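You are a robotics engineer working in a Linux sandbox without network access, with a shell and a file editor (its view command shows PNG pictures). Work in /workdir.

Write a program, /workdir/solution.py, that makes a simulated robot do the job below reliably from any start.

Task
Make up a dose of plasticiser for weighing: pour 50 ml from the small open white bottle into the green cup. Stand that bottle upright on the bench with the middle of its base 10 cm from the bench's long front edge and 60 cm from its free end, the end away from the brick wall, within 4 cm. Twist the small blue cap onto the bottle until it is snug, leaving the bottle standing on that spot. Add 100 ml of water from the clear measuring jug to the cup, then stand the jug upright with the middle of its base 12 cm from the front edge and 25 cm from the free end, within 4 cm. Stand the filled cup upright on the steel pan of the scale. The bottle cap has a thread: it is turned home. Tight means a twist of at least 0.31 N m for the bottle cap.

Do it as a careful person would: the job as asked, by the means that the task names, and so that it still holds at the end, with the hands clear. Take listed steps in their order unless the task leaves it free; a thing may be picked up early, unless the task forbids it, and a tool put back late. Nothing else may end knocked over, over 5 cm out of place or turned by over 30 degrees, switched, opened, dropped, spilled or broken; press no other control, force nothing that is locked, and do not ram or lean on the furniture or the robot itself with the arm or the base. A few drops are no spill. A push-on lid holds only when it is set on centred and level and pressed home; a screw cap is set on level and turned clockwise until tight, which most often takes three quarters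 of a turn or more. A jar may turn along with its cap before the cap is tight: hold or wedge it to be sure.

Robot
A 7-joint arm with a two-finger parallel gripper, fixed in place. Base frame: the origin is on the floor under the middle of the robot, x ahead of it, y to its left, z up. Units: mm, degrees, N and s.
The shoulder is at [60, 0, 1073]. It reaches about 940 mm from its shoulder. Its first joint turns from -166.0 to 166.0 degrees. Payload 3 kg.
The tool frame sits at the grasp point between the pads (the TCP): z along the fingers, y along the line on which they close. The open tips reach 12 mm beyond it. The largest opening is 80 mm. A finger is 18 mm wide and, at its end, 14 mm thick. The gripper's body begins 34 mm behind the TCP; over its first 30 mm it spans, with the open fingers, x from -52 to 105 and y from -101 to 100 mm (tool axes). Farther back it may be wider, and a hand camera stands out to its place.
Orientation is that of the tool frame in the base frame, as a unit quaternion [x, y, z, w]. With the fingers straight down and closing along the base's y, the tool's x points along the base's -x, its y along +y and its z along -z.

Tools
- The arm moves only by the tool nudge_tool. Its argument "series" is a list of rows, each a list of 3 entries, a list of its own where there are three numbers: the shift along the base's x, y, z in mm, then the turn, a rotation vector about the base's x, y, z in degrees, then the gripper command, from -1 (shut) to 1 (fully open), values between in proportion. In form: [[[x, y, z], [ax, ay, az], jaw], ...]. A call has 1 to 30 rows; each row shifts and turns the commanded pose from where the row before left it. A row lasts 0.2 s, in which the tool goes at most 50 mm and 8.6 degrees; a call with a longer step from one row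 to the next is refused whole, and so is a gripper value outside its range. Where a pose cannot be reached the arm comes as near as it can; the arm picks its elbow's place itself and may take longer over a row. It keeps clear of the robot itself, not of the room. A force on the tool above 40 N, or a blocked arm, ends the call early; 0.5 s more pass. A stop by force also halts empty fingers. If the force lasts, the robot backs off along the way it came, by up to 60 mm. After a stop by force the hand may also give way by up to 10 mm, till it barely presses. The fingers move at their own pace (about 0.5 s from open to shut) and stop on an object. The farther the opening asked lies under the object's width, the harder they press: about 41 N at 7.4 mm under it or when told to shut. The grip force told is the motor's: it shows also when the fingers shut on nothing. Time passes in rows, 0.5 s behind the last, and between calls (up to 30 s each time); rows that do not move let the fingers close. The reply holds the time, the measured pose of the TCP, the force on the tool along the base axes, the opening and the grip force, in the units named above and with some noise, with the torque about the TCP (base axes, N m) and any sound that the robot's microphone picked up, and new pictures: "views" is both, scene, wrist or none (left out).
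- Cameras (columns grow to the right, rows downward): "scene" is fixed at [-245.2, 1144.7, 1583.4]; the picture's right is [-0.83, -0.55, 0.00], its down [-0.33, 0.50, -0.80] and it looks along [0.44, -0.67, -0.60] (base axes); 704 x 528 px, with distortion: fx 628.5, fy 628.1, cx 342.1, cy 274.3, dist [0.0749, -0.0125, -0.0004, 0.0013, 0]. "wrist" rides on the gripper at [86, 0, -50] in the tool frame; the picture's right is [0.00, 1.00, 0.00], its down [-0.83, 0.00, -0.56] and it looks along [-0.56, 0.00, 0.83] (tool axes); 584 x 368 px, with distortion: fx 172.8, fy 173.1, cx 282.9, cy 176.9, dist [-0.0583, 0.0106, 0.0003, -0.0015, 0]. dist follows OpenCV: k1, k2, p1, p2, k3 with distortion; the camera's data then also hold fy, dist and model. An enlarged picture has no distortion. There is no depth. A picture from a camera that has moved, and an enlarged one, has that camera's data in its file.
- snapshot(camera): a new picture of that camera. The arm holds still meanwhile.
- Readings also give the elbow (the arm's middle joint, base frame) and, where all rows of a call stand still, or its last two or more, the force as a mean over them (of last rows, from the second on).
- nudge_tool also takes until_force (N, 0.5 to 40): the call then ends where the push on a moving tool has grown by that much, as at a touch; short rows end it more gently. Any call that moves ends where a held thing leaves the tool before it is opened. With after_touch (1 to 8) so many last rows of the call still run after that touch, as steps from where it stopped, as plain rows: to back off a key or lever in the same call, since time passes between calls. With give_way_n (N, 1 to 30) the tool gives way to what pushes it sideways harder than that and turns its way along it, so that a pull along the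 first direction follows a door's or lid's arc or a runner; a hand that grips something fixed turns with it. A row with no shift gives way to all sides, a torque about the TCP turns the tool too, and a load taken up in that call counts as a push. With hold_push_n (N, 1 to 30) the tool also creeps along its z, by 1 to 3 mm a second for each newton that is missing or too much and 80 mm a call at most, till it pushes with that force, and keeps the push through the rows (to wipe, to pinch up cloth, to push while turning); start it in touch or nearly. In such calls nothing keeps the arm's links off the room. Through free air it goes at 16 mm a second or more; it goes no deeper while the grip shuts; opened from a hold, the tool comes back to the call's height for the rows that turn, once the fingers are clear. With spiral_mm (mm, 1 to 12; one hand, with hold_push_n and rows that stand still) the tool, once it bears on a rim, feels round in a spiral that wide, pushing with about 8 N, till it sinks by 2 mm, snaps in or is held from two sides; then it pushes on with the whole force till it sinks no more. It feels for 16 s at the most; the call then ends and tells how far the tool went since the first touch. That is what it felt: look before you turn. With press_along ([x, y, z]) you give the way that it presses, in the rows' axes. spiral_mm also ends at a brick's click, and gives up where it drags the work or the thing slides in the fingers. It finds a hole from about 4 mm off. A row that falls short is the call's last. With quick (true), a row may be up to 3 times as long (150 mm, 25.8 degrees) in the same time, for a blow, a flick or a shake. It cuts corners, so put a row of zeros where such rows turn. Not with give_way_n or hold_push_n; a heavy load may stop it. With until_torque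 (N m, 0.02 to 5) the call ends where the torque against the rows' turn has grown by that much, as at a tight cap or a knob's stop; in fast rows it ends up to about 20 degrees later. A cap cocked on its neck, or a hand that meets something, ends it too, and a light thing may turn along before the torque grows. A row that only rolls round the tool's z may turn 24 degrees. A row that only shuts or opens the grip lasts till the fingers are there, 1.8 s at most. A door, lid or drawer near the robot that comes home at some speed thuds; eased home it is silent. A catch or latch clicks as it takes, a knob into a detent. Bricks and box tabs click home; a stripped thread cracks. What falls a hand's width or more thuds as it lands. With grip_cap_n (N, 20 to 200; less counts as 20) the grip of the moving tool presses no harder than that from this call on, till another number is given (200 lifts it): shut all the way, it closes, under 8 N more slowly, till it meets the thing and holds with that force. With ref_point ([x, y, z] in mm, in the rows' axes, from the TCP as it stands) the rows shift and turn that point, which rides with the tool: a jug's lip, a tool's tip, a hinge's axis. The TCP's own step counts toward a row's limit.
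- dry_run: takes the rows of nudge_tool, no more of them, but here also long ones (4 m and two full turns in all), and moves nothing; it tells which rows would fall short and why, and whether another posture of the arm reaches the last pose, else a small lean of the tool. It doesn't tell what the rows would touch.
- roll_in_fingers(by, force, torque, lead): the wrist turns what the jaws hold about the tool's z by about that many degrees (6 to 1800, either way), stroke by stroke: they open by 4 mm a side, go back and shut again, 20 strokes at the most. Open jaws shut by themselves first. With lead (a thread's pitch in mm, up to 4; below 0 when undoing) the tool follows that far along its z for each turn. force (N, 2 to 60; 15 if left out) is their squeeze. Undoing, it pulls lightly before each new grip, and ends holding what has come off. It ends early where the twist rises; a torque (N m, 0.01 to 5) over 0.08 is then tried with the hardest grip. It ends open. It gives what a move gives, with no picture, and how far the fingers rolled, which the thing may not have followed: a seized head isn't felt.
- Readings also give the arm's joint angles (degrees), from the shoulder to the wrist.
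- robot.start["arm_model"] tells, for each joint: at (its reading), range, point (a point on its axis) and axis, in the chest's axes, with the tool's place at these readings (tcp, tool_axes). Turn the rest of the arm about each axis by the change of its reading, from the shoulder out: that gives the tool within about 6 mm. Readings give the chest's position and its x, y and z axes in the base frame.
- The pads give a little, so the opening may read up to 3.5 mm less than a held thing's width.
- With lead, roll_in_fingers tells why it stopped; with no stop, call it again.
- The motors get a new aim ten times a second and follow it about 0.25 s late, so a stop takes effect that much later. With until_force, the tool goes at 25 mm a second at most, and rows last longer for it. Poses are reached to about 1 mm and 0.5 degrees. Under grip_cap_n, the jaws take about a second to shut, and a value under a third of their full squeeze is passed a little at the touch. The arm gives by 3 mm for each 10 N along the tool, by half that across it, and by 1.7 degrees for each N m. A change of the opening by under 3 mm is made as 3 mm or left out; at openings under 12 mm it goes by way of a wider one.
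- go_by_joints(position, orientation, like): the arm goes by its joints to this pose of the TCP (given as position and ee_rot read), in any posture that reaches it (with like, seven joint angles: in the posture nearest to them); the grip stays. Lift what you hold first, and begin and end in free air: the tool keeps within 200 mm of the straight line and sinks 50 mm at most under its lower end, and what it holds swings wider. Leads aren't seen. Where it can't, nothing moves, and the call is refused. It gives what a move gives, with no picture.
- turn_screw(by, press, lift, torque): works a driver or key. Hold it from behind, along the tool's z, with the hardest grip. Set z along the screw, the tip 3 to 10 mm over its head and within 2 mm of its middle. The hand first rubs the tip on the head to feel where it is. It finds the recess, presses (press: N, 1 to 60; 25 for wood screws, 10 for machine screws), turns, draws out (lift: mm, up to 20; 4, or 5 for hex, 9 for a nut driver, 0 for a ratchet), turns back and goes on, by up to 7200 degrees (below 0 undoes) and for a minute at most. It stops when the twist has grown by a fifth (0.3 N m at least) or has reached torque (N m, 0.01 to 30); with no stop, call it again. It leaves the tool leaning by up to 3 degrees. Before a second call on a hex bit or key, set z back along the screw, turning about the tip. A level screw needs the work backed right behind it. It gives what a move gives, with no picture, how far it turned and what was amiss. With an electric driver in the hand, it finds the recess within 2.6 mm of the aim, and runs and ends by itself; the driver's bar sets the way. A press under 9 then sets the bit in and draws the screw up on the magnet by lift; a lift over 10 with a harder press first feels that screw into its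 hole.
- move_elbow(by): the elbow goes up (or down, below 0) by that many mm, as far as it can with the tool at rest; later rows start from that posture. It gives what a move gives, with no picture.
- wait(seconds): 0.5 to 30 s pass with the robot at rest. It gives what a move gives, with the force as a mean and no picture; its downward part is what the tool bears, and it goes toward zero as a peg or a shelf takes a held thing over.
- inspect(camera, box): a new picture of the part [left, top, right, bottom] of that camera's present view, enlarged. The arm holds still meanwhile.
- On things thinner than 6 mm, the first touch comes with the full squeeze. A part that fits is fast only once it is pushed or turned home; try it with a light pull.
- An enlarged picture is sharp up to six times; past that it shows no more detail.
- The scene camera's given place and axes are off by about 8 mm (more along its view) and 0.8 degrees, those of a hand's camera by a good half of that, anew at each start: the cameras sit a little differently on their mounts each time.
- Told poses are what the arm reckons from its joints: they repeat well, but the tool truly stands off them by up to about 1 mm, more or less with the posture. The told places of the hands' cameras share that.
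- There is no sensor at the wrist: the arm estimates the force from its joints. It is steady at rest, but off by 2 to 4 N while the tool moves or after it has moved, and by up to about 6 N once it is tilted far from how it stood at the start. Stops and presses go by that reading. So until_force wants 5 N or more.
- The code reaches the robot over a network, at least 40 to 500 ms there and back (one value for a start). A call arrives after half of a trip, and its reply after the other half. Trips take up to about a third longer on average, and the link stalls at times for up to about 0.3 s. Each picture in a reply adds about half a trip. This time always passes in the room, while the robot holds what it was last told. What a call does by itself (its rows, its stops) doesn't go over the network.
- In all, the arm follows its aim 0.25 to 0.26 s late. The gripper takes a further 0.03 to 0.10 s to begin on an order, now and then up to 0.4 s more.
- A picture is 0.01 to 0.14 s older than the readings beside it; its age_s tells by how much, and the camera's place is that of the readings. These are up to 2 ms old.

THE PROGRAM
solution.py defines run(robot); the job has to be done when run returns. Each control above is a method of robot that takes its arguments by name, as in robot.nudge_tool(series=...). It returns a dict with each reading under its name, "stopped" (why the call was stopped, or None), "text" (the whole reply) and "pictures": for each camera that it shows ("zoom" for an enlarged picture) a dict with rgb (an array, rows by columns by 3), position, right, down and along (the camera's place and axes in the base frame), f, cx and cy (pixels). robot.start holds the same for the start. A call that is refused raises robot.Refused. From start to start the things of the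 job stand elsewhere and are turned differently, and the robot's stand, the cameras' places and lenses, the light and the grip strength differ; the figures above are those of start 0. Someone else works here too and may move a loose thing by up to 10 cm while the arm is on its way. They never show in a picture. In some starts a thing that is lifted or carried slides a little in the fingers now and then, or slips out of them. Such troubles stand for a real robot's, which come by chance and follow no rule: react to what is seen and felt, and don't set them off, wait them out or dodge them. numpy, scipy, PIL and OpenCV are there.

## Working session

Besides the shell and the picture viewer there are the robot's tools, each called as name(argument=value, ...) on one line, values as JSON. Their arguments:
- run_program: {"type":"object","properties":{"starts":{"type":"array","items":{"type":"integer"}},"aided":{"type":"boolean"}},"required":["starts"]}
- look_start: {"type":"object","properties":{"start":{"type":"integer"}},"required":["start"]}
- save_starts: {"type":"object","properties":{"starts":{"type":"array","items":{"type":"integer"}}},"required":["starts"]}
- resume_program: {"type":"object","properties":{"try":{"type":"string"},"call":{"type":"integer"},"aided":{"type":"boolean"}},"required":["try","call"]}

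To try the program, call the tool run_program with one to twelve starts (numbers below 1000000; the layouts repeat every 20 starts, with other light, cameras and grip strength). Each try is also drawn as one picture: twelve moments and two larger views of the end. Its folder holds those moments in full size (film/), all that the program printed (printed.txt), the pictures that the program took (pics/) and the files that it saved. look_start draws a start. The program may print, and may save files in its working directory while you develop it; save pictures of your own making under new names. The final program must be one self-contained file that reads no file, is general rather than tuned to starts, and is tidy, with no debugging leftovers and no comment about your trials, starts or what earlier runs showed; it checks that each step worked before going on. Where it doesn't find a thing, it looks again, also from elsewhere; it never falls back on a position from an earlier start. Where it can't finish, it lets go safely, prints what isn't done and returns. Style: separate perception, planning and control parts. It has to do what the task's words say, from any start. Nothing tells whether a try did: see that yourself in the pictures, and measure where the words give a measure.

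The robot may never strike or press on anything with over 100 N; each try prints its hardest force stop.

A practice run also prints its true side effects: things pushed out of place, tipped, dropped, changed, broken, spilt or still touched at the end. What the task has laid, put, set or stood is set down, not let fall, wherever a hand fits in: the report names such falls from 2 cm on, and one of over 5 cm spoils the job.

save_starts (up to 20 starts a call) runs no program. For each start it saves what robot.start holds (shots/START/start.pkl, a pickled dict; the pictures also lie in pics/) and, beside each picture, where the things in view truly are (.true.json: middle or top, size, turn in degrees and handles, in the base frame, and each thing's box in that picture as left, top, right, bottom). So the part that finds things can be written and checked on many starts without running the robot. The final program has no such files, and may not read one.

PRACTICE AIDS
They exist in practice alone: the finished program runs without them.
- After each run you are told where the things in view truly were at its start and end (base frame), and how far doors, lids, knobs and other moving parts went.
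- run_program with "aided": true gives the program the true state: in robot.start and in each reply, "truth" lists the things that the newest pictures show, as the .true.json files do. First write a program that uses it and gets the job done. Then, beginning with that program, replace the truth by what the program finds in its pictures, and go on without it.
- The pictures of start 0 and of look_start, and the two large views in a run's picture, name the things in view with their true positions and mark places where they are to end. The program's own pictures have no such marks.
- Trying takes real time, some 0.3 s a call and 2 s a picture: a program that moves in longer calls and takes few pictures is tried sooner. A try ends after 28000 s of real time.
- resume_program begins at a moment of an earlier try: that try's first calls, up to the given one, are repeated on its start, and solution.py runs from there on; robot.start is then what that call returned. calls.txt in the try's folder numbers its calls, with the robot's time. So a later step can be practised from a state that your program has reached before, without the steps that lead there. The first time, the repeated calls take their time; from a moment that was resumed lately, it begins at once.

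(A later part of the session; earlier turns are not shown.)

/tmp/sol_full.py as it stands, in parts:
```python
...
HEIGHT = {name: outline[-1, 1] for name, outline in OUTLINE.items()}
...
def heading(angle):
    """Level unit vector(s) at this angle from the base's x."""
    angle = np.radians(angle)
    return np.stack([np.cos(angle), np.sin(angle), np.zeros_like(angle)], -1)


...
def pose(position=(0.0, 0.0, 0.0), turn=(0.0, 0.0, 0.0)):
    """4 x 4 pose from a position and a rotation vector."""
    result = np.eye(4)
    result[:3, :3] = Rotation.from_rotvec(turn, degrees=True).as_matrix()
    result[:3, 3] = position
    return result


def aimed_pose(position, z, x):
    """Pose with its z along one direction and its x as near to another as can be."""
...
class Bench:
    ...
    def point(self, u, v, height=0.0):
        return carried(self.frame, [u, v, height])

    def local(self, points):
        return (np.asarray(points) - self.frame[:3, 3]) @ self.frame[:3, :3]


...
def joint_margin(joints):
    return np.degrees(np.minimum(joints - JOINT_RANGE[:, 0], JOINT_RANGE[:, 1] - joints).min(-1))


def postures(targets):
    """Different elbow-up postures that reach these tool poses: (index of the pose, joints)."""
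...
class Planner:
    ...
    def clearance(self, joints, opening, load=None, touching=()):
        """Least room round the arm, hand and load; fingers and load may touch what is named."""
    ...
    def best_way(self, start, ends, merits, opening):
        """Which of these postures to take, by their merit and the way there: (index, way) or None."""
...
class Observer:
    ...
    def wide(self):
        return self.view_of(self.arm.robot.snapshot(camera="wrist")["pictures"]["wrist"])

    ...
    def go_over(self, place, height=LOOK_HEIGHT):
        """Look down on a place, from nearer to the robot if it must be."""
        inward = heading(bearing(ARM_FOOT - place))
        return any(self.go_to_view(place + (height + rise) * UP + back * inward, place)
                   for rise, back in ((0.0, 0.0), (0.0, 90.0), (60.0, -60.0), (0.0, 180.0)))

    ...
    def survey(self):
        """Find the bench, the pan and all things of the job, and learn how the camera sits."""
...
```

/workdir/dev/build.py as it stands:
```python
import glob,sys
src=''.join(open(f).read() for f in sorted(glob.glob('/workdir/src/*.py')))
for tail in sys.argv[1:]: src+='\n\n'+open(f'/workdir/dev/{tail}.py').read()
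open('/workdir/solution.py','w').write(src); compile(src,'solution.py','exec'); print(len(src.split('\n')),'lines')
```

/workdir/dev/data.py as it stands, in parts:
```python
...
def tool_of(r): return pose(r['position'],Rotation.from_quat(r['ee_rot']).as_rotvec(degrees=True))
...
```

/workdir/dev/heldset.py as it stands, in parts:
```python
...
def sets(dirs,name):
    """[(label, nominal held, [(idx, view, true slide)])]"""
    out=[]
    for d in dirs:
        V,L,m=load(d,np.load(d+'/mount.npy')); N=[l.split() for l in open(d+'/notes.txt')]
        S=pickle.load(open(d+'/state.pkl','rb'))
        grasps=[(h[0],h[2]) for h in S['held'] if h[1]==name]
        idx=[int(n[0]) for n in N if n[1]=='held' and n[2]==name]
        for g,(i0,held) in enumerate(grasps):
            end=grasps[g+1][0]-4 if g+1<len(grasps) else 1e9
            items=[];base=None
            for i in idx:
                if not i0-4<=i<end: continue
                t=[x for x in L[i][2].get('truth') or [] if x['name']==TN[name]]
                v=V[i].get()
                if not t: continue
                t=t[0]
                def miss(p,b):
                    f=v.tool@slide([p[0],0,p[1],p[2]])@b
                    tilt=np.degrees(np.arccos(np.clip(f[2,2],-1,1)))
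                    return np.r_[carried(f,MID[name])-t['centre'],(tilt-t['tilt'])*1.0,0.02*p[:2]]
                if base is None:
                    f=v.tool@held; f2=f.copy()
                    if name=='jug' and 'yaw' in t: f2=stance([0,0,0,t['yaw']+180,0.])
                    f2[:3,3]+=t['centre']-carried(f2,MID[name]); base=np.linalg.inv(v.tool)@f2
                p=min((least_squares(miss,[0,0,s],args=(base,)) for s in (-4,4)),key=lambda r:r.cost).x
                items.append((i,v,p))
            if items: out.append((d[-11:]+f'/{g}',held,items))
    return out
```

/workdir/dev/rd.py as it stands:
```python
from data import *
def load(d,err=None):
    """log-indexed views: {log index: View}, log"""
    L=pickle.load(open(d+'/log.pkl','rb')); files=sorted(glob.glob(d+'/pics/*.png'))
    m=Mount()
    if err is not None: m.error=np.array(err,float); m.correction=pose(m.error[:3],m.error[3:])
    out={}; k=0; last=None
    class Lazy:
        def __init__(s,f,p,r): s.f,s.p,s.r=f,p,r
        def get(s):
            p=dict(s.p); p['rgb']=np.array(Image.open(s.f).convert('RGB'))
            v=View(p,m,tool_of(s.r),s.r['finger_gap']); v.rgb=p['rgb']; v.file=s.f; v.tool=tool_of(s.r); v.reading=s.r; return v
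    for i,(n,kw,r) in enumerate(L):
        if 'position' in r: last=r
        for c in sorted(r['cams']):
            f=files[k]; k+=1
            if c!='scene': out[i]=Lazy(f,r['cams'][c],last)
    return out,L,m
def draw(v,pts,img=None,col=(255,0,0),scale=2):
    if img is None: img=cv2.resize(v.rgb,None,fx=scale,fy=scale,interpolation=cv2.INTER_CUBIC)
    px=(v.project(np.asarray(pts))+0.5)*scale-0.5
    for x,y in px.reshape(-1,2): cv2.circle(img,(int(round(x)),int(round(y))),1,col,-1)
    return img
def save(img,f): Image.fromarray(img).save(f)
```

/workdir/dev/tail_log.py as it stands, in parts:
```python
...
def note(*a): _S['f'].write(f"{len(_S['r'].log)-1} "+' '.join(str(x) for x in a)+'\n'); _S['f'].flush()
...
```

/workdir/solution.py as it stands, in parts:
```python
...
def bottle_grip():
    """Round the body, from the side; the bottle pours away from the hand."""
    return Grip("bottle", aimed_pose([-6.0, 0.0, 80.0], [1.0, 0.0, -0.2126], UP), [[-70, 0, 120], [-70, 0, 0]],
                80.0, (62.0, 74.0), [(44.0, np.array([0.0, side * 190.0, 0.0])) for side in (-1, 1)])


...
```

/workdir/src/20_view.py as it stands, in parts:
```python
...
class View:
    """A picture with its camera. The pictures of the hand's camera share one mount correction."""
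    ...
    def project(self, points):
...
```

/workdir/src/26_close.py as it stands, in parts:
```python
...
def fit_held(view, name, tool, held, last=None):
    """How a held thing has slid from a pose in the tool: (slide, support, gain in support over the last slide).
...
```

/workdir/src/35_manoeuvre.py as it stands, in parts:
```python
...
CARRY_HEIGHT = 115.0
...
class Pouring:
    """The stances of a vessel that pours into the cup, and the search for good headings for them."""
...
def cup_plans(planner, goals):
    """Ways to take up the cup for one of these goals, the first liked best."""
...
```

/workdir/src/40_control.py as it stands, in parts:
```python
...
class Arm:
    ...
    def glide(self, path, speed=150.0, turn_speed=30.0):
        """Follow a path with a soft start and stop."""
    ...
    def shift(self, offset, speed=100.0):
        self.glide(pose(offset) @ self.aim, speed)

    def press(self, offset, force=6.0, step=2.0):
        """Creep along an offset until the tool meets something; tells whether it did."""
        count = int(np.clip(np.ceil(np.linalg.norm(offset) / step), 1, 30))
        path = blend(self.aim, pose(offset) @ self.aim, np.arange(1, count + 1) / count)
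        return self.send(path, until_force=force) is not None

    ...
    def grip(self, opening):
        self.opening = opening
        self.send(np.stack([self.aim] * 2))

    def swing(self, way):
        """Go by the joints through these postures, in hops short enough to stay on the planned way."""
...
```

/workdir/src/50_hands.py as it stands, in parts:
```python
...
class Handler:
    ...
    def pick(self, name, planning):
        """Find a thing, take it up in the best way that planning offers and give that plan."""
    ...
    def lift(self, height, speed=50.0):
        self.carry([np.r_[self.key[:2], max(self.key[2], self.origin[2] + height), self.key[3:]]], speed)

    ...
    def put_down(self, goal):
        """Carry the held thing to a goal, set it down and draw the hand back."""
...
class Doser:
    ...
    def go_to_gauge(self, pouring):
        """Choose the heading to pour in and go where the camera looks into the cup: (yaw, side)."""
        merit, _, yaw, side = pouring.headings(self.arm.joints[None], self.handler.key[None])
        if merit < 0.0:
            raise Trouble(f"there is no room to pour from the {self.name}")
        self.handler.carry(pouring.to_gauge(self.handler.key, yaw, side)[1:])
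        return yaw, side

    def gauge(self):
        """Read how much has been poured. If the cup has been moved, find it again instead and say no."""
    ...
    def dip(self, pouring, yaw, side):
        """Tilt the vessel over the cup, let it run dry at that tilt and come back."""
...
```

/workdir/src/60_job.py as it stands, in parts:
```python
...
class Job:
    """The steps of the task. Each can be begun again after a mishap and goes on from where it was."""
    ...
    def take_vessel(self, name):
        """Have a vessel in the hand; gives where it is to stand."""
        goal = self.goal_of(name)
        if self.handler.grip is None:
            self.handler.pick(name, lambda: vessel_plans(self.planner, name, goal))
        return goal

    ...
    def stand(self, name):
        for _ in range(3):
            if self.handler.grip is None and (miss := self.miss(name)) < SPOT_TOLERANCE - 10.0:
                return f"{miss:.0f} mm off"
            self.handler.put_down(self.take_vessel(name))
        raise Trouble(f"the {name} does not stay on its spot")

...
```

```bash
cd /workdir; cat > /tmp/ih.py <<'E'
import sys; sys.path.insert(0,'/workdir/dev')
from rd import *
d=sys.argv[1]
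V,L,m=load(d,np.load(d+'/mount.npy'))
st=pickle.load(open(d+'/state.pkl','rb'))
for l in open(d+'/notes.txt'):
    w=l.split(); i=int(w[0])
    if w[1]=='dip': print('   dip',w[3],end=' ')
    if w[1]=='held' and w[2]!='cap':
        k=max(k for k in V if k<=i)
        t=[x for x in L[k][2]['truth'] if w[2] in x['name'] and 'cap' not in x['name'] and 'spray' not in x['name']]
        if not t: print(i,'no truth'); continue
        t=t[0]
        held=[h for j,n,h in st['held'] if n==w[2] and j<=i+3][-1]
        last=[r for n,kw,r in L[:k+1] if 'position' in r][-1]
        F=tool_of(last)@held
        tilt=np.degrees(np.arccos(F[2,2])); c=F[:3,3]+F[:3,2]*HEIGHT[w[2]]/2
        print(i,'true-model tilt',round(t.get('tilt',0)-tilt,1),'centre',((np.array(t['centre'])-c)@tool_of(last)[:3,:3]).round(1),'|',l[l.index('['):].strip())
E
python3 /tmp/ih.py runs/027_start21
```

```text
57 true-model tilt -0.4 centre [-0.1  0.4 -1.1] | [ 1.   1.5 -2.  -0.6] 0.68 0.39
   dip 77.75 67 true-model tilt -0.3 centre [-0.6  0.2 -1. ] | [0.6 0.  0.4 0. ] 0.61 0.09
   dip 78.58 74 true-model tilt -1.0 centre [-0.4 -0.2 -1.7] | [ 0.4  0.  -0.6 -0.2] 0.58 0.06
   dip 79.5 81 true-model tilt -0.3 centre [-0.8  0.2 -0.8] | [-1.4  0.  -0.4 -0.3] 0.6 0.06
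   dip 81.05 88 true-model tilt -1.1 centre [-0.9  0.2 -1.8] | [-1.   0.  -0.6 -0.2] 0.52 0.14
   dip 81.87 95 true-model tilt -1.1 centre [-0.8 -0.5 -0.9] | [-1.   0.  -0.6 -0.5] 0.59 0.16
   dip 81.84 102 true-model tilt -0.9 centre [-0.9  0.5 -1.6] | [-1.   0.  -0.6 -0.2] 0.54 0.09
   dip 82.31 109 true-model tilt -1.0 centre [-0.2 -0.3 -1.8] | [-0.6  0.  -0.6  0.3] 0.56 0.27
   dip 82.92 116 true-model tilt -2.1 centre [-0.7 -0.4 -1.1] | [-1.4  0.  -0.3  0.6] 0.52 0.25
   dip 83.11 123 true-model tilt -2.0 centre [-0.9  0.3 -1.3] | [-1.3  0.  -0.6 -0.8] 0.55 0.11
   dip 83.84 130 true-model tilt -2.0 centre [-1.   0.2 -1.5] | [-1.4  0.  -0.6 -0.5] 0.57 0.21
   dip 84.96 137 true-model tilt -1.9 centre [-1.4  0.3 -1.3] | [ 0.7  0.  -0.4  1.3] 0.53 0.3
   dip 85.04 144 true-model tilt -1.8 centre [-0.6 -0.  -1.3] | [-0.6  0.  -0.3  1.4] 0.55 0.26
   dip 85.07 151 true-model tilt -2.0 centre [-1.2  0.1 -1.3] | [-1.4  0.  -0.6  0.6] 0.53 0.25
   dip 84.85 158 true-model tilt -1.9 centre [-1.8 -0.2 -1.2] | [-1.2  0.   0.   1.1] 0.53 0.28
   dip 86.85 165 true-model tilt -2.9 centre [-1.3  0.1 -1.8] | [-1.4  0.  -0.4  1.3] 0.53 0.31
   dip 86.99 172 true-model tilt -2.9 centre [-1.3  0.3 -0.7] | [-1.2  0.   0.   1.3] 0.51 0.28
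   dip 86.85 179 true-model tilt -2.7 centre [-1.3 -0.1 -0.6] | [-1.5  0.  -0.3  0.6] 0.52 0.26
   dip 86.96 186 true-model tilt -2.7 centre [-1.4  0.4 -1.6] | [-1.7  0.  -0.6  1.4] 0.51 0.34
   dip 90.25 193 true-model tilt -2.8 centre [-1.2 -0.4 -1.2] | [-1.7  0.  -0.6  0.6] 0.51 0.27
   dip 89.86 200 true-model tilt -2.8 centre [-1.4 -0.4 -1. ] | [-1.2  0.   0.   1.9] 0.52 0.3
   dip 89.92 207 true-model tilt -3.0 centre [-0.9 -0.6 -1.3] | [-1.   0.  -0.6  1.4] 0.53 0.3
   dip 90.06 214 true-model tilt -2.9 centre [-1.1 -0.2 -0.9] | [-1.2  0.   0.   1.9] 0.54 0.32
   dip 94.14 221 true-model tilt -2.8 centre [-1.5 -0.1 -1.3] | [-2.2  0.   0.4  1.9] 0.48 0.26
   dip 93.94 228 true-model tilt -2.6 centre [-1.6 -0.3 -0.6] | [-1.8  0.   0.4  2.2] 0.51 0.27
   dip 92.87 236 true-model tilt -3.0 centre [-1.9 -0.4 -1.5] | [-2.2  0.  -0.3  2. ] 0.48 0.04
   dip 92.96 243 true-model tilt -2.8 centre [-1.4  0.3 -1.8] | [-1.8  0.   0.4  2.5] 0.49 0.02
246 true-model tilt -0.7 centre [-1.4 -0.3 -1. ] | [-2.8  0.  -1.7 -0.6] 0.55 0.17
248 true-model tilt 3.1 centre [-1.1  0.4 -1. ] | [-2.2  0.  -1.7 -0.6] 0.53 0.14
```

```bash
cd /workdir; cat > /tmp/dp.py <<'E'
import sys; sys.path.insert(0,'/workdir/dev')
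from rd import *
d=sys.argv[1]; a,b=int(sys.argv[2]),int(sys.argv[3]); name=sys.argv[4]
L=pickle.load(open(d+'/log.pkl','rb'))
st=pickle.load(open(d+'/state.pkl','rb'))
held=[h for j,n,h in st['held'] if n==name and j<=a+3][-1] if st.get('held') else bottle_grip().held
for i in range(a,b):
    n,kw,r=L[i]
    if 'position' in r:
        F=tool_of(r)@held; print(i,n,len(kw.get('series',[])),kw.get('seconds',''),round(r['t'],1),round(np.degrees(np.arccos(F[2,2])),2))
E
python3 /tmp/dp.py runs/019_start21 80 109 bottle; grep -n "def dip" -A16 runs/019_start21/solution.py | tail -18; python3 /tmp/dp.py runs/027_start21 160 180 bottle
```

```text
81 nudge_tool 21  169.1 74.94
82 nudge_tool 11  172.0 82.12
83 nudge_tool 2  173.1 82.35
84 wait 0 7.0 180.8 82.35
85 nudge_tool 22  185.9 44.4
88 nudge_tool 21  191.8 77.48
89 nudge_tool 10  194.5 83.38
90 nudge_tool 4  196.0 84.13
91 wait 0 7.0 203.7 84.13
92 nudge_tool 22  208.8 44.11
95 nudge_tool 21  214.7 79.38
96 nudge_tool 9  217.1 84.24
97 nudge_tool 5  218.8 85.13
98 wait 0 7.0 226.5 85.13
99 nudge_tool 22  231.7 43.95
102 nudge_tool 22  237.8 80.4
103 nudge_tool 8  240.1 84.54
104 nudge_tool 5  241.8 85.4
105 wait 0 7.0 249.5 85.4
106 nudge_tool 22  254.6 44.2
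--
1822:    def dip(self, pouring, yaw, side):
1823-        """Tilt the vessel over the cup, let it run dry at that tilt and come back."""
1824-        handler = self.handler
1825-        tilt = next_tilt(self.name, self.tilt, self.SHARE * (self.amount - self.poured))
1826-        way = pouring.dip(yaw, side, max(self.tilt - 5.0, pouring.low))
1827-        handler.carry(way[1:])
1828-        handler.carry(pouring.tilting(yaw, handler.key[4], tilt - 0.8), turn_speed=4.0)
1829-        lag = handler.key[4] - key_of(handler.held[1], yaw)[4]
1830-        handler.carry([pour_key(self.name, pouring.cup, yaw, tilt + lag)], turn_speed=2.0)
1831-        self.arm.rest(self.DRAIN_TIME)
1832-        self.tilt = max(self.tilt, key_of(handler.held[1], yaw)[4])
1833-        handler.carry(pouring.tilting(yaw, handler.key[4], way[-1][4]) + way[::-1])
1834-
1835-
1836-class Capper:
1837-    """Sets the cap on the bottle, runs it down its thread and tightens it."""
1838-
160 nudge_tool 21  396.2 80.83
161 nudge_tool 9  398.7 85.87
162 nudge_tool 5  400.4 86.85
163 wait 0 0.5 401.6 86.85
164 nudge_tool 22  406.6 43.94
167 nudge_tool 21  412.2 80.78
168 nudge_tool 9  414.7 85.82
169 nudge_tool 5  416.4 87.02
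170 wait 0 3.0 420.1 86.99
171 nudge_tool 22  425.2 43.93
174 nudge_tool 21  431.0 80.75
175 nudge_tool 9  433.4 85.87
176 nudge_tool 5  435.2 86.85
177 wait 0 3.0 438.9 86.85
178 nudge_tool 22  443.9 43.7
```

```bash
cd /workdir; cat > dev/tail_cal3.py <<'E'
def dev_run(robot):
    job=Job(robot); job.observer.survey()
    h,arm,ob,sc=job.handler,job.arm,job.observer,job.scene; b=sc.bench
    u,v,_=b.local(sc.pan)
    goal=sc.pan-55*heading(b.yaw+90); home=sc.foot['cup'].copy()
    def move(goal): h.put_down(h.pick("cup", lambda: cup_plans(job.planner,[goal])).goal)
    move(goal)
    sv=View(robot.start['pictures']['scene']); c=sv.project(b.point(u,v+135,345))
    box=[int(max(c[0]-60,0)),int(max(c[1]-50,0)),int(min(c[0]+60,704)),int(c[1]+50)]
    def display():
        ob.go_over(home); robot.inspect(camera='scene',box=box); note('DISPLAY')
    t=[x for n,k,r in robot.log for x in r.get('truth',[]) if 'tare' in x['name']][0]
    top=np.array(t['handles'][0]); ax=np.array(t['axis']); ax/=np.linalg.norm(ax)
    T=np.array([aimed_pose(top-130*ax,ax,heading(y)) for y in range(0,360,20)])
    i,J=postures(T); c=job.planner.best_way(arm.joints,J,np.minimum(1,np.minimum(job.planner.clearance(J,0)/25,joint_margin(J)/20)),0)
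    arm.swing(c[1]); arm.grip(0); arm.glide(pose(top-30*ax-arm.aim[:3,3])@arm.aim); arm.press(26*ax,12.0,1.5); arm.shift(-110*ax)
    display()
    d=job.dosers['bottle']; tilt=78.0
    for stop,step,hold in ((15,0.35,7),(55,0.35,7),(110,0.35,0.5)):
        move(home)
        spot=job.take_vessel('bottle')
        pouring=Pouring(job.planner,h.grip,spot); h.lift(CARRY_HEIGHT)
        course=d.go_to_gauge(pouring); d.gauge(); first=d.poured; out=[]
        for k in range(45):
            tilt+=step if d.poured>first+2 else 0.8
            globals()['next_tilt']=lambda *a: tilt
            d.DRAIN_TIME=hold; d.tilt=tilt-1
            d.dip(pouring,*course); fit_held(ob.wide(),'bottle',arm.tool,h.looks,h.slide)
            d.gauge(); out.append(f'{d.tilt:.2f}:{d.poured:.1f}')
            if d.poured>stop: break
        print(' '.join(out))
        job.stand('bottle'); tilt-=4
        move(goal); display()
E
python3 dev/build.py tail_log tail_cal3
```

```text
2245 lines
```

run_program(starts=[2,30], aided=true)

```text
start 2: the program ran to its end; ended at 1245 s after 543 calls; force stops 1, the hardest at 40 N; side effects: scale tare was pressed out of turn; picture: runs/029_start2/film.png
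truly, at the start (base frame, mm): plasticiser bottle middle [563.0, 386.0, 932.0], turned 70.0 degrees; mixing cup middle [275.0, 475.0, 893.0], turned 173.0 degrees; front of the bench top [700.0, 390.0, 850.0], turned 0.0 degrees; measuring jug middle [83.0, 441.0, 922.0], turned -43.0 degrees; bench scale pan top [140.0, 854.0, 955.0], turned 0.0 degrees; scrubbing brush middle [97.0, 594.0, 892.0], turned 2.0 degrees; bench scale tare button middle [200.0, 690.0, 914.0], slid to -0.0 (shut 0.0, open 2.0)
truly, at the end (base frame, mm): plasticiser bottle middle [388.0, 361.0, 932.0], turned 86.0 degrees; mixing cup middle [142.0, 795.0, 998.0], turned 165.0 degrees; front of the bench top [700.0, 390.0, 850.0], turned 0.0 degrees; measuring jug middle [83.0, 441.0, 922.0], turned -43.0 degrees; bench scale pan top [140.0, 854.0, 955.0], turned 0.0 degrees; masonry sponge middle [270.0, 594.0, 873.0]; scrubbing brush middle [97.0, 594.0, 892.0], turned 2.0 degrees; mortar dropping middle [400.0, 594.0, 861.0], turned 100.0 degrees; bench scale tare button middle [200.0, 690.0, 914.0], slid to -0.0 (shut 0.0, open 2.0); half brick middle [520.0, 629.0, 878.0], turned 8.0 degrees
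truly, parts that move: bench scale tare button slides from 0 (shut) to 2 (open) mm: -0 at the start, -0 to 1.6 on the way, -0 at the end; power isolator turns from -90 (shut) to 0 (open) degrees: 0 at the start, 0 to 0 on the way, 0 at the end; mortar pump slides from 0 (shut) to 35 (open) mm: -0 at the start, -0 to -0 on the way, -0 at the end; start button slides from 0 (shut) to 5 (open) mm: -0 at the start, -0 to -0 on the way, -0 at the end; spray bottle trigger turns from 0 (shut) to 20 (open) degrees: -0 at the start, -0 to -0 on the way, -0 at the end; belt direction switch turns from -40 (shut) to 40 (open) degrees: 40 at the start, 40 to 40 on the way, 40 at the end; stop button slides from 0 (shut) to 5 (open) mm: -0 at the start, -0 to -0 on the way, -0 at the end
78.80:0.0 79.26:0.0 80.29:0.0 80.86:0.0 81.90:8.0 82.35:21.2
79.14:20.3 79.60:21.0 80.63:20.6 81.43:19.7 82.47:21.4 83.27:27.7 83.16:27.8 83.84:31.1 84.19:38.4 84.42:39.2 84.99:41.7 84.99:42.6 85.45:48.5 86.02:59.8
82.70:60.4 83.84:60.5 84.65:60.4 85.11:60.3 86.02:61.6 86.83:69.6 87.06:74.8 87.64:79.8 87.75:81.9 88.21:84.9 88.67:90.5 88.91:95.0 89.02:97.4 89.25:97.6 89.93:103.3 90.40:109.5 90.63:113.0

start 30: the program ran to its end; ended at 1037 s after 356 calls; force stops 1, the hardest at 40 N; side effects: scale tare was pressed out of turn; admix bottle is still touched; picture: runs/029_start30/film.png
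truly, at the start (base frame, mm): plasticiser bottle middle [584.0, 325.0, 932.0], turned 18.0 degrees; mixing cup middle [330.0, 323.0, 893.0], turned 0.0 degrees; front of the bench top [750.0, 340.0, 850.0], turned 0.0 degrees; measuring jug middle [159.0, 360.0, 922.0], turned 169.0 degrees; bench scale pan top [190.0, 763.0, 955.0], turned 0.0 degrees; masonry sponge middle [320.0, 503.0, 873.0]; mortar dropping middle [450.0, 503.0, 861.0], turned 100.0 degrees
truly, at the end (base frame, mm): plasticiser bottle middle [403.0, 281.0, 1012.0], turned 21.0 degrees; mixing cup middle [330.0, 324.0, 891.0], turned 1.0 degrees; front of the bench top [750.0, 340.0, 850.0], turned 0.0 degrees; measuring jug middle [159.0, 360.0, 922.0], turned 169.0 degrees; bench scale pan top [190.0, 763.0, 955.0], turned 0.0 degrees; mortar dropping middle [450.0, 503.0, 861.0], turned 100.0 degrees; masonry sponge middle [320.0, 503.0, 873.0]; bottle cap middle [700.0, 313.0, 858.0], turned 0.0 degrees; half brick middle [570.0, 538.0, 878.0], turned 8.0 degrees; bench scale tare button middle [250.0, 599.0, 914.0], slid to -0.0 (shut 0.0, open 2.0); scrubbing brush middle [147.0, 503.0, 892.0], turned 2.0 degrees
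truly, parts that move: bench scale tare button slides from 0 (shut) to 2 (open) mm: -0 at the start, -0 to 1.6 on the way, -0 at the end; power isolator turns from -90 (shut) to 0 (open) degrees: 0 at the start, 0 to 0 on the way, 0 at the end; mortar pump slides from 0 (shut) to 35 (open) mm: -0 at the start, -0 to -0 on the way, -0 at the end; belt direction switch turns from -40 (shut) to 40 (open) degrees: 40 at the start, 40 to 40 on the way, 40 at the end; start button slides from 0 (shut) to 5 (open) mm: -0 at the start, -0 to -0 on the way, -0 at the end; stop button slides from 0 (shut) to 5 (open) mm: -0 at the start, -0 to -0 on the way, -0 at the end; spray bottle trigger turns from 0 (shut) to 20 (open) degrees: -0 at the start, -0 to -0 on the way, -0 at the end
et('dev_run',_run)(robot)
         ~~~~~~~~~~~~~~~~~~~~~~^^^^^^^
  File "solution.py", line 2239, in dev_run
    d.dip(pouring,*course); fit_held(ob.wide(),'bottle',arm.tool,h.looks,h.slide)
    ~~~~~^^^^^^^^^^^^^^^^^
  File "solution.py", line 2186, in g
    r=f(*a,**k); after(r,*a,**k); return r
  File "solution.py", line 1886, in dip
    handler.carry(way[1:])
    ~~~~~~~~~~~~~^^^^^^^^^
  File "solution.py", line 1712, in carry
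    self.arm.glide(key_path(keys[None], self.grip.held, 20.0, 4.0)[0], speed, turn_speed)
    ~~~~~~~~~~~~~~^^^^^^^^^^^^^^^^^^^^^^^^^^^^^^^^^^^^^^^^^^^^^^^^^^^^^^^^^^^^^^^^^^^^^^^
  File "solution.py", line 1380, in glide
    raise Trouble(f"a move was cut short ({cut})")
<run_path>.Trouble: a move was cut short (stopped in row 13: the force on the tool passed its limit at 40 N (the readings are from after the stop); the commanded pose is now the measured one)
```

```bash
cd /workdir; grep -E "STOP|HEARD|close|DISPLAY" runs/029_start2/notes.txt | cut -c1-200; echo; grep -E "STOP|HEARD|close|DISPLAY" runs/029_start30/notes.txt | cut -c1-200; python3 /tmp/ih.py runs/029_start30 | cut -c1-130; head -c 600 runs/029_start30/printed.txt
```

```text
41 close cup True 2.5 35.5
52 HEARD click
56 DISPLAY
70 close cup True 2.8 35.4
93 close bottle True 69.7 34.7
162 close cup True 2.2 35.0
174 DISPLAY
187 close cup True 2.8 34.7
209 close bottle True 69.7 34.9
335 close cup True 3.1 34.9
344 DISPLAY
360 close cup True 2.2 34.3
383 close bottle True 69.7 34.7
531 close cup True 2.0 35.1
543 DISPLAY

41 close cup True 1.8 37.4
52 HEARD click
55 DISPLAY
69 close cup True 3.0 36.8
93 close bottle True 69.8 37.1
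356 STOP stopped in row 13: the force on the tool passed its limit at 40 N (the readings are from a [2.9, -0.5, 0.6]
92 true-model tilt -0.3 centre [-0.6 -0.1 -1. ] | [-1.   0.  -2.7 -1.4] 0.54 0.29
   dip 78.99 102 true-model tilt 0.3 centre [ 0.4 -0.3 -1.4] | [ 0.6  0.   0.  -0.6] 0.55 0.14
   dip 79.41 109 true-model tilt 0.2 centre [-0.4  0.1 -0.9] | [0.7 0.  0.  0. ] 0.54 0.06
   dip 80.16 116 true-model tilt -0.1 centre [-0.2  0.1 -1. ] | [ 0.   0.   0.  -0.3] 0.51 0.02
   dip 81.28 123 true-model tilt 0.1 centre [-0.1  0.1 -1.2] | [ 0.4  0.  -0.3 -0.2] 0.56 0.04
   dip 81.75 130 true-model tilt 0.0 centre [-0.3  0.2 -1.7] | [ 0.   0.  -0.4 -0.3] 0.55 0.01
   dip 81.83 137 true-model tilt -1.9 centre [-5.1 -0.3 -0. ] | [-5.   0.   0.4  1.7] 0.54 0.4
   dip 82.33 144 true-model tilt -2.0 centre [-5.7 -0.4 -0.3] | [-5.  0.  1.  2.] 0.52 0.38
   dip 82.74 151 true-model tilt -1.9 centre [-5.3 -0.  -0.1] | [-5.   0.   0.7  2.3] 0.52 0.38
   dip 83.11 158 true-model tilt -1.9 centre [-5.6  0.4 -0.4] | [-5.4  0.   0.6  1.9] 0.53 0.39
   dip 83.13 165 true-model tilt -2.5 centre [-9.2  0.6  1.3] | [-9.6  0.   2.4  2.3] 0.47 0.36
   dip 83.64 172 true-model tilt -3.7 centre [-9.1 -0.3  1. ] | [-9.3  0.   2.4  3.1] 0.52 0.36
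   dip 83.81 179 true-model tilt -3.6 centre [-9.3 -0.4  1.4] | [-9.3  0.   2.7  3.1] 0.51 0.35
   dip 84.08 186 true-model tilt -3.5 centre [-8.7  0.1  1.3] | [-9.   0.   1.7  2.8] 0.51 0.34
   dip 84.83 193 true-model tilt -3.4 centre [-12.6  -0.    2.4] | [-12.2   0.    3.4   3.6] 0.54 0.3
   dip 85.06 200 true-model tilt -3.7 centre [-12.1  -0.2   2.1] | [-13.2   0.    2.7   2.8] 0.5 0.28
   dip 85.5 207 true-model tilt -6.5 centre [-14.   -0.7   4.7] | [-15.2   0.    6.6   6.4] 0.57 0.48
   dip 85.56 214 true-model tilt -5.7 centre [-13.6  -0.    8.6] | [-14.5   0.   10.    5.6] 0.46 0.29
   dip 85.75 221 true-model tilt -10.6 centre [-13.5   0.2   9.4] | [-15.2   0.   16.7  13. ] 0.55 0.47
   dip 86.09 228 true-model tilt -14.4 centre [-15.    0.3  10.7] | [ -2.5   0.    7.  -13.8] 0.24 0.16
   dip 87.06 235 true-model tilt -17.7 centre [-16.2  -0.1  14.3] | [ -3.2   0.    4.  -10.6] 0.27 0.22
   dip 87.04 242 true-model tilt -17.6 centre [-15.6  -0.5  14.1] | [ -4.5   0.    2.3 -14.7] 0.26 0.24
   dip 87.71 249 true-model tilt -18.6 centre [-15.9   0.2  14.2] | [ -3.8   0.    3.3 -11.9] 0.27 0.23
   dip 87.51 256 true-model tilt -18.5 centre [-16.5  -0.1  14.2] | [ -3.5   0.    3.3 -11.5] 0.27 0.23
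   dip 88.16 263 true-model tilt -20.6 centre [-17.2  -0.4  16.9] | [ -5.2   0.    2.7 -14.7] 0.17 0.13
   dip 88.44 270 true-model tilt -25.5 centre [-15.5  -0.1  18.6] | [-12.4   0.    9.   12.2] 0.34 0.28
   dip 88.68 277 true-model tilt -25.7 centre [-15.4  -0.2  18.1] | [-12.4   0.    9.   11.7] 0.32 0.24
   dip 89.04 284 true-model tilt -34.5 centre [-16.7  -0.1  23.3] | [-0.4  0.  -0.4  0.2] 0.1 0.04
   dip 89.43 291 true-model tilt -34.6 centre [-19.    0.   26.6] | [-1.   0.  -0.6 -0.2] 0.13 0.06
   dip 89.8 298 true-model tilt -34.3 centre [-18.6  -0.4  26.5] | [-1.   0.   0.7  2.5] 0.12 0.05
   dip 90.31 305 true-model tilt -34.5 centre [-19.2  -0.5  26.6] | [ 0.4  0.  -0.3  1.1] 0.13 0.05
   dip 90.81 312 true-model tilt -35.3 centre [-18.8  -0.1  26.7] | [-0.6  0.  -0.3  0.3] 0.13 0.04
   dip 90.75 319 true-model tilt -35.5 centre [-18.1  -0.3  26.8] | [-0.4  0.  -0.4  0.2] 0.12 0.04
   dip 91.14 326 true-model tilt -35.5 centre [-18.8   0.1  27. ] | [-0.7  0.  -1.  -0.6] 0.13 0.04
   dip 91.87 333 true-model tilt -35.6 centre [-18.7   0.1  26.8] | [-0.6  0.  -0.6  0. ] 0.13 0.06
   dip 91.88 340 true-model tilt -35.5 centre [-18.6  -0.2  27. ] | [-0.7  0.  -0.6 -0.6] 0.14 0.04
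   dip 92.31 347 true-model tilt -38.4 centre [-20.8   0.3  32.7] | [-0.4  0.  -1.   0.2] 0.13 0.07
   dip 92.42 354 true-model tilt -41.3 centre [-17.   -0.2  34.1] | [-3.3  0.   1.   4.7] 0.13 0.07
et('dev_run',_run)(robot)
         ~~~~~~~~~~~~~~~~~~~~~~^^^^^^^
  File "solution.py", line 2239, in dev_run
    d.dip(pouring,*course); fit_held(ob.wide(),'bottle',arm.tool,h.looks,h.slide)
    ~~~~~^^^^^^^^^^^^^^^^^
  File "solution.py", line 2186, in g
    r=f(*a,**k); after(r,*a,**k); return r
  File "solution.py", line 1886, in dip
    handler.carry(way[1:])
    ~~~~~~~~~~~~~^^^^^^^^^
  File "solution.py", line 1712, in carry
    self.arm.glide(key_path(keys[None], self.grip.held, 20.0, 4.0)[0], speed, turn_speed)
    ~~~~~~~~~~~~~~^^^^^^^^^^^^^^^^^^^^^^^^^^^^^^^^^^^^^^^^^^^^^^^^^^^^^^^^^
```

```bash
cd /workdir; python3 - <<'E'
import pickle,glob,cv2,numpy as np
d='runs/029_start2'
L=pickle.load(open(d+'/log.pkl','rb')); files=sorted(glob.glob(d+'/pics/*.png')); k=0; ims=[]
for i,(n,kw,r) in enumerate(L):
    for c in sorted(r['cams']):
        if n=='inspect' and kw['camera']=='scene': ims.append(cv2.resize(cv2.imread(files[k]),(330,275)))
        k+=1
cv2.imwrite('/tmp/m.png',np.hstack(ims))
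E
```

```text
(no output)
```

View /tmp/m.png

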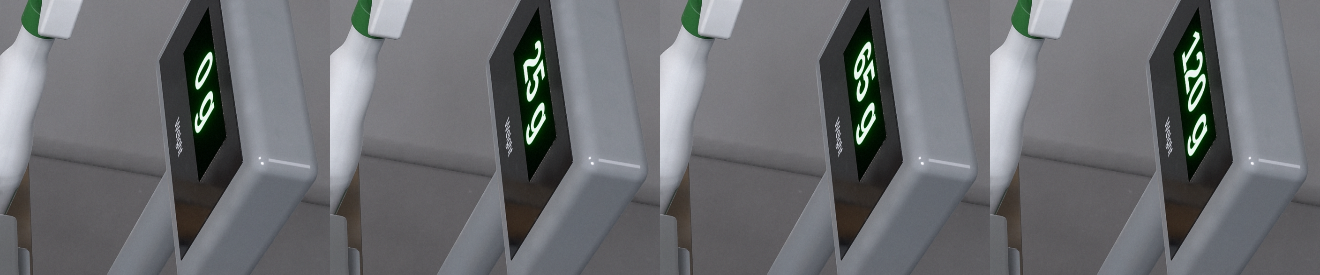

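```bash
cd /workdir; python3 - <<'E'
import pickle,numpy as np
from scipy.spatial.transform import Rotation as R
L=pickle.load(open('runs/027_start21/log.pkl','rb'))
for i in list(range(326,373)):
    n,kw,r=L[i]
    if 'position' in r:
        M=R.from_quat(r['ee_rot']).as_matrix()
        s=kw.get('series'); 
        print(i,n[:5],s and len(s),s and np.sum([x[0] for x in s],0).round(1),s and round(s[0][2],2),r['position'],r['force'],r['wrist_torque'],r['finger_gap'],'z',M[:2,2].round(3),'y',round(np.degrees(np.arctan2(M[1,1],M[0,1]))))
    else: print(i,n,[(t['name'],t['centre'],t.get('tilt')) for t in r['truth'] if 'bottle' in t['name']])
E
```

```text
326 nudge 2 [0. 0. 0.] -1.0 [447.1, 360.3, 1011.8] [0.5, 0.7, -1.0] [-0.31, -0.21, -0.02] 36.8 z [ 0.    -0.004] y -133
327 nudge 5 [ 0.  0. -7.] -1.0 [448.4, 361.2, 1011.1] [1.8, -1.5, 11.3] [-0.32, -0.12, 0.12] 36.8 z [ 0.002 -0.001] y -133
328 nudge 5 [ 0.  0. -7.] -1.0 [448.8, 361.4, 1010.8] [0.5, -2.5, 23.3] [-0.34, -0.14, 0.08] 36.8 z [0.008 0.003] y -133
329 nudge 5 [ 0.1 -0.4 -5.3] -1.0 [448.9, 361.6, 1009.4] [-0.1, -1.8, 30.9] [-0.24, -0.2, 0.13] 37.0 z [0.009 0.007] y -133
330 nudge 5 [ 0.   0.  -2.4] -1.0 [449.0, 361.8, 1009.2] [-1.2, -2.7, 35.2] [-0.21, -0.21, 0.16] 37.0 z [0.013 0.01 ] y -133
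331 nudge 5 [-0.2 -0.4 -0.9] -1.0 [449.2, 361.9, 1009.2] [-1.4, -2.9, 36.9] [-0.19, -0.22, 0.16] 37.0 z [0.015 0.011] y -133
332 nudge 2 [0. 0. 0.] -1.0 [449.2, 362.2, 1008.9] [-2.4, -1.5, 36.1] [-0.01, -0.31, 0.31] 36.8 z [0.021 0.017] y -137
333 nudge 2 [0. 0. 0.] -1.0 [449.1, 362.5, 1008.9] [-2.3, -0.3, 36.0] [-0.07, -0.4, 0.44] 36.8 z [0.022 0.018] y -141
334 nudge 2 [0. 0. 0.] -1.0 [448.9, 363.3, 1008.9] [-0.9, 1.8, 32.7] [0.01, -0.76, 0.46] 36.8 z [0.021 0.019] y -145
335 nudge 5 [ 0.   0.  -1.8] -1.0 [450.3, 363.9, 1009.0] [0.8, -1.1, -0.3] [-0.07, -0.57, 0.04] 36.8 z [0.02  0.017] y -145
336 nudge 5 [ 0.  0. -7.] -1.0 [450.2, 364.0, 1008.9] [-2.9, -3.4, 13.1] [-0.12, -0.41, 0.08] 36.8 z [0.024 0.019] y -145
337 nudge 5 [-0.4 -0.5 -7. ] -1.0 [450.0, 363.9, 1008.7] [-2.5, -3.0, 25.8] [-0.18, -0.31, 0.05] 36.8 z [0.025 0.023] y -145
338 nudge 5 [-0.4 -0.4 -4.3] -1.0 [450.4, 364.2, 1008.5] [-3.4, -3.0, 33.2] [-0.06, -0.34, 0.06] 36.8 z [0.033 0.028] y -145
339 nudge 5 [-0.5 -0.4 -1.6] -1.0 [450.5, 364.6, 1008.5] [-2.4, -3.5, 36.3] [0.03, -0.28, 0.08] 36.8 z [0.036 0.031] y -145
340 nudge 5 [-0.4 -0.5 -0.4] -1.0 [450.5, 364.5, 1008.4] [-1.9, -2.1, 38.3] [-0.05, -0.17, 0.04] 36.8 z [0.035 0.033] y -145
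341 nudge 5 [-0.3 -0.3  0.3] -1.0 [450.6, 364.5, 1008.4] [-1.6, -0.8, 36.8] [-0.17, -0.09, 0.06] 36.8 z [0.035 0.033] y -145
342 nudge 5 [ 0.   0.  -0.3] -1.0 [450.6, 364.5, 1008.4] [-1.3, -0.4, 36.2] [-0.16, -0.12, 0.08] 36.8 z [0.035 0.033] y -145
343 nudge 5 [ 0.   0.  -0.5] -1.0 [450.5, 364.6, 1008.4] [0.4, -0.4, 37.5] [-0.17, -0.13, 0.08] 36.8 z [0.038 0.034] y -145
344 nudge 2 [0. 0. 0.] -1.0 [450.3, 364.5, 1008.3] [2.0, 1.5, 37.9] [-0.06, -0.21, 0.4] 36.8 z [0.045 0.032] y -148
345 nudge 2 [0. 0. 0.] -1.0 [450.5, 364.6, 1008.2] [1.1, 1.8, 37.5] [-0.07, -0.52, 0.37] 36.8 z [0.046 0.033] y -152
346 nudge 2 [0. 0. 0.] -1.0 [451.1, 365.6, 1008.7] [-1.9, 0.1, 2.6] [-0.31, -0.42, 0.01] 36.8 z [0.045 0.028] y -156
347 nudge 5 [ 0.  0. -7.] -1.0 [451.0, 365.7, 1008.5] [-4.1, -0.9, 16.5] [-0.34, -0.39, 0.0] 36.8 z [0.05  0.029] y -156
348 nudge 5 [-0.6 -0.1 -7. ] -1.0 [450.8, 365.9, 1008.4] [-3.2, -2.0, 27.9] [-0.38, -0.27, -0.01] 36.8 z [0.054 0.032] y -156
349 nudge 5 [-0.5 -0.3 -3.6] -1.0 [451.0, 366.1, 1008.0] [-4.5, -3.1, 35.5] [-0.34, -0.38, 0.01] 37.0 z [0.057 0.037] y -156
350 nudge 5 [-0.7 -0.5 -0.7] -1.0 [450.9, 366.1, 1007.9] [-2.2, -1.2, 35.4] [-0.31, -0.39, 0.01] 37.0 z [0.06  0.037] y -156
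351 nudge 5 [-0.3 -0.2 -0.8] -1.0 [451.0, 366.2, 1007.9] [-2.1, -1.2, 37.1] [-0.29, -0.41, 0.01] 37.0 z [0.061 0.039] y -156
352 nudge 2 [0. 0. 0.] -1.0 [451.1, 366.5, 1007.8] [-2.1, 0.1, 35.9] [-0.14, -0.66, 0.32] 37.0 z [0.067 0.034] y -160
353 nudge 2 [0. 0. 0.] -1.0 [451.5, 366.6, 1007.7] [0.2, 0.1, 36.3] [-0.06, -0.6, 0.38] 37.0 z [0.073 0.03 ] y -164
354 nudge 2 [0. 0. 0.] -1.0 [451.5, 366.6, 1007.7] [0.7, -0.6, 36.0] [-0.04, -0.52, 0.43] 37.0 z [0.075 0.027] y -168
355 nudge 2 [0. 0. 0.] -1.0 [451.4, 366.6, 1007.7] [0.3, -0.2, 36.0] [-0.1, -0.59, 0.47] 37.0 z [0.073 0.024] y -172
356 nudge 2 [0. 0. 0.] -1.0 [451.8, 366.6, 1007.6] [0.8, 0.8, 36.5] [-0.11, -0.63, 0.29] 37.0 z [0.076 0.02 ] y -176
357 nudge 2 [0. 0. 0.] -1.0 [451.9, 366.8, 1007.6] [0.4, 0.2, 36.5] [-0.16, -0.63, 0.42] 37.0 z [0.076 0.017] y -179
358 nudge 2 [0. 0. 0.] -1.0 [451.9, 366.8, 1007.6] [1.3, 1.3, 35.7] [-0.35, -0.65, 0.38] 37.0 z [0.077 0.015] y 177
359 nudge 2 [0. 0. 0.] -1.0 [452.1, 366.8, 1007.6] [1.4, 0.5, 36.3] [-0.48, -0.6, 0.5] 37.0 z [0.079 0.01 ] y 172
360 nudge 2 [0. 0. 0.] -1.0 [452.1, 367.0, 1007.6] [2.1, 0.9, 36.0] [-0.46, -0.7, 0.49] 37.0 z [0.079 0.005] y 168
361 nudge 2 [0. 0. 0.] -1.0 [452.3, 366.8, 1007.6] [2.9, 2.0, 35.6] [-0.38, -0.74, 0.52] 37.0 z [0.08 0.  ] y 164
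362 nudge 2 [0. 0. 0.] -1.0 [452.4, 367.1, 1007.6] [1.9, 0.7, 35.9] [-0.4, -0.62, 0.58] 37.0 z [ 0.079 -0.005] y 160
363 nudge 2 [0. 0. 0.] -1.0 [452.5, 367.1, 1007.6] [1.8, -1.4, 37.2] [-0.36, -0.51, 0.58] 37.0 z [ 0.078 -0.013] y 156
364 nudge 2 [0. 0. 0.] -1.0 [452.3, 367.0, 1007.6] [2.0, -0.4, 36.8] [-0.43, -0.61, 0.4] 37.0 z [ 0.079 -0.015] y 152
365 nudge 6 [ 3.3  2.5 20.5] -1.0 [452.7, 366.4, 1008.4] [0.3, -0.1, -1.2] [-0.13, -0.37, 0.1] 36.8 z [ 0.053 -0.022] y 152
366 nudge 2 [0. 0. 0.] 0.45 [452.4, 366.5, 1009.0] [0.3, -0.3, -0.9] [-0.11, -0.22, 0.07] 58.0 z [ 0.053 -0.022] y 152
367 nudge 7 [ 0.  0. 90.] 0.45 [452.2, 366.6, 1098.9] [0.7, 0.4, -0.3] [-0.15, -0.12, -0.05] 58.0 z [ 0.053 -0.022] y 152
368 go_by None None None [447.8, 349.7, 1119.2] [0.2, 0.1, 0.0] [-0.21, -0.21, -0.03] 58.0 z [0.367 0.011] y -139
369 go_by None None None [412.0, 352.2, 1130.3] [0.6, -1.6, -0.3] [-0.03, -0.16, 0.16] 58.0 z [0.531 0.191] y -70
370 inspect [('plasticiser bottle', [466.0, 361.0, 932.0], 0), ('bottle cap', [466.0, 361.0, 1010.0], 0)]
371 snapshot [('plasticiser bottle', [466.0, 361.0, 932.0], 0), ('bottle cap', [466.0, 361.0, 1010.0], 0)]
372 inspect [('plasticiser bottle', [466.0, 361.0, 932.0], 0), ('bottle cap', [466.0, 361.0, 1010.0], 0)]
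```

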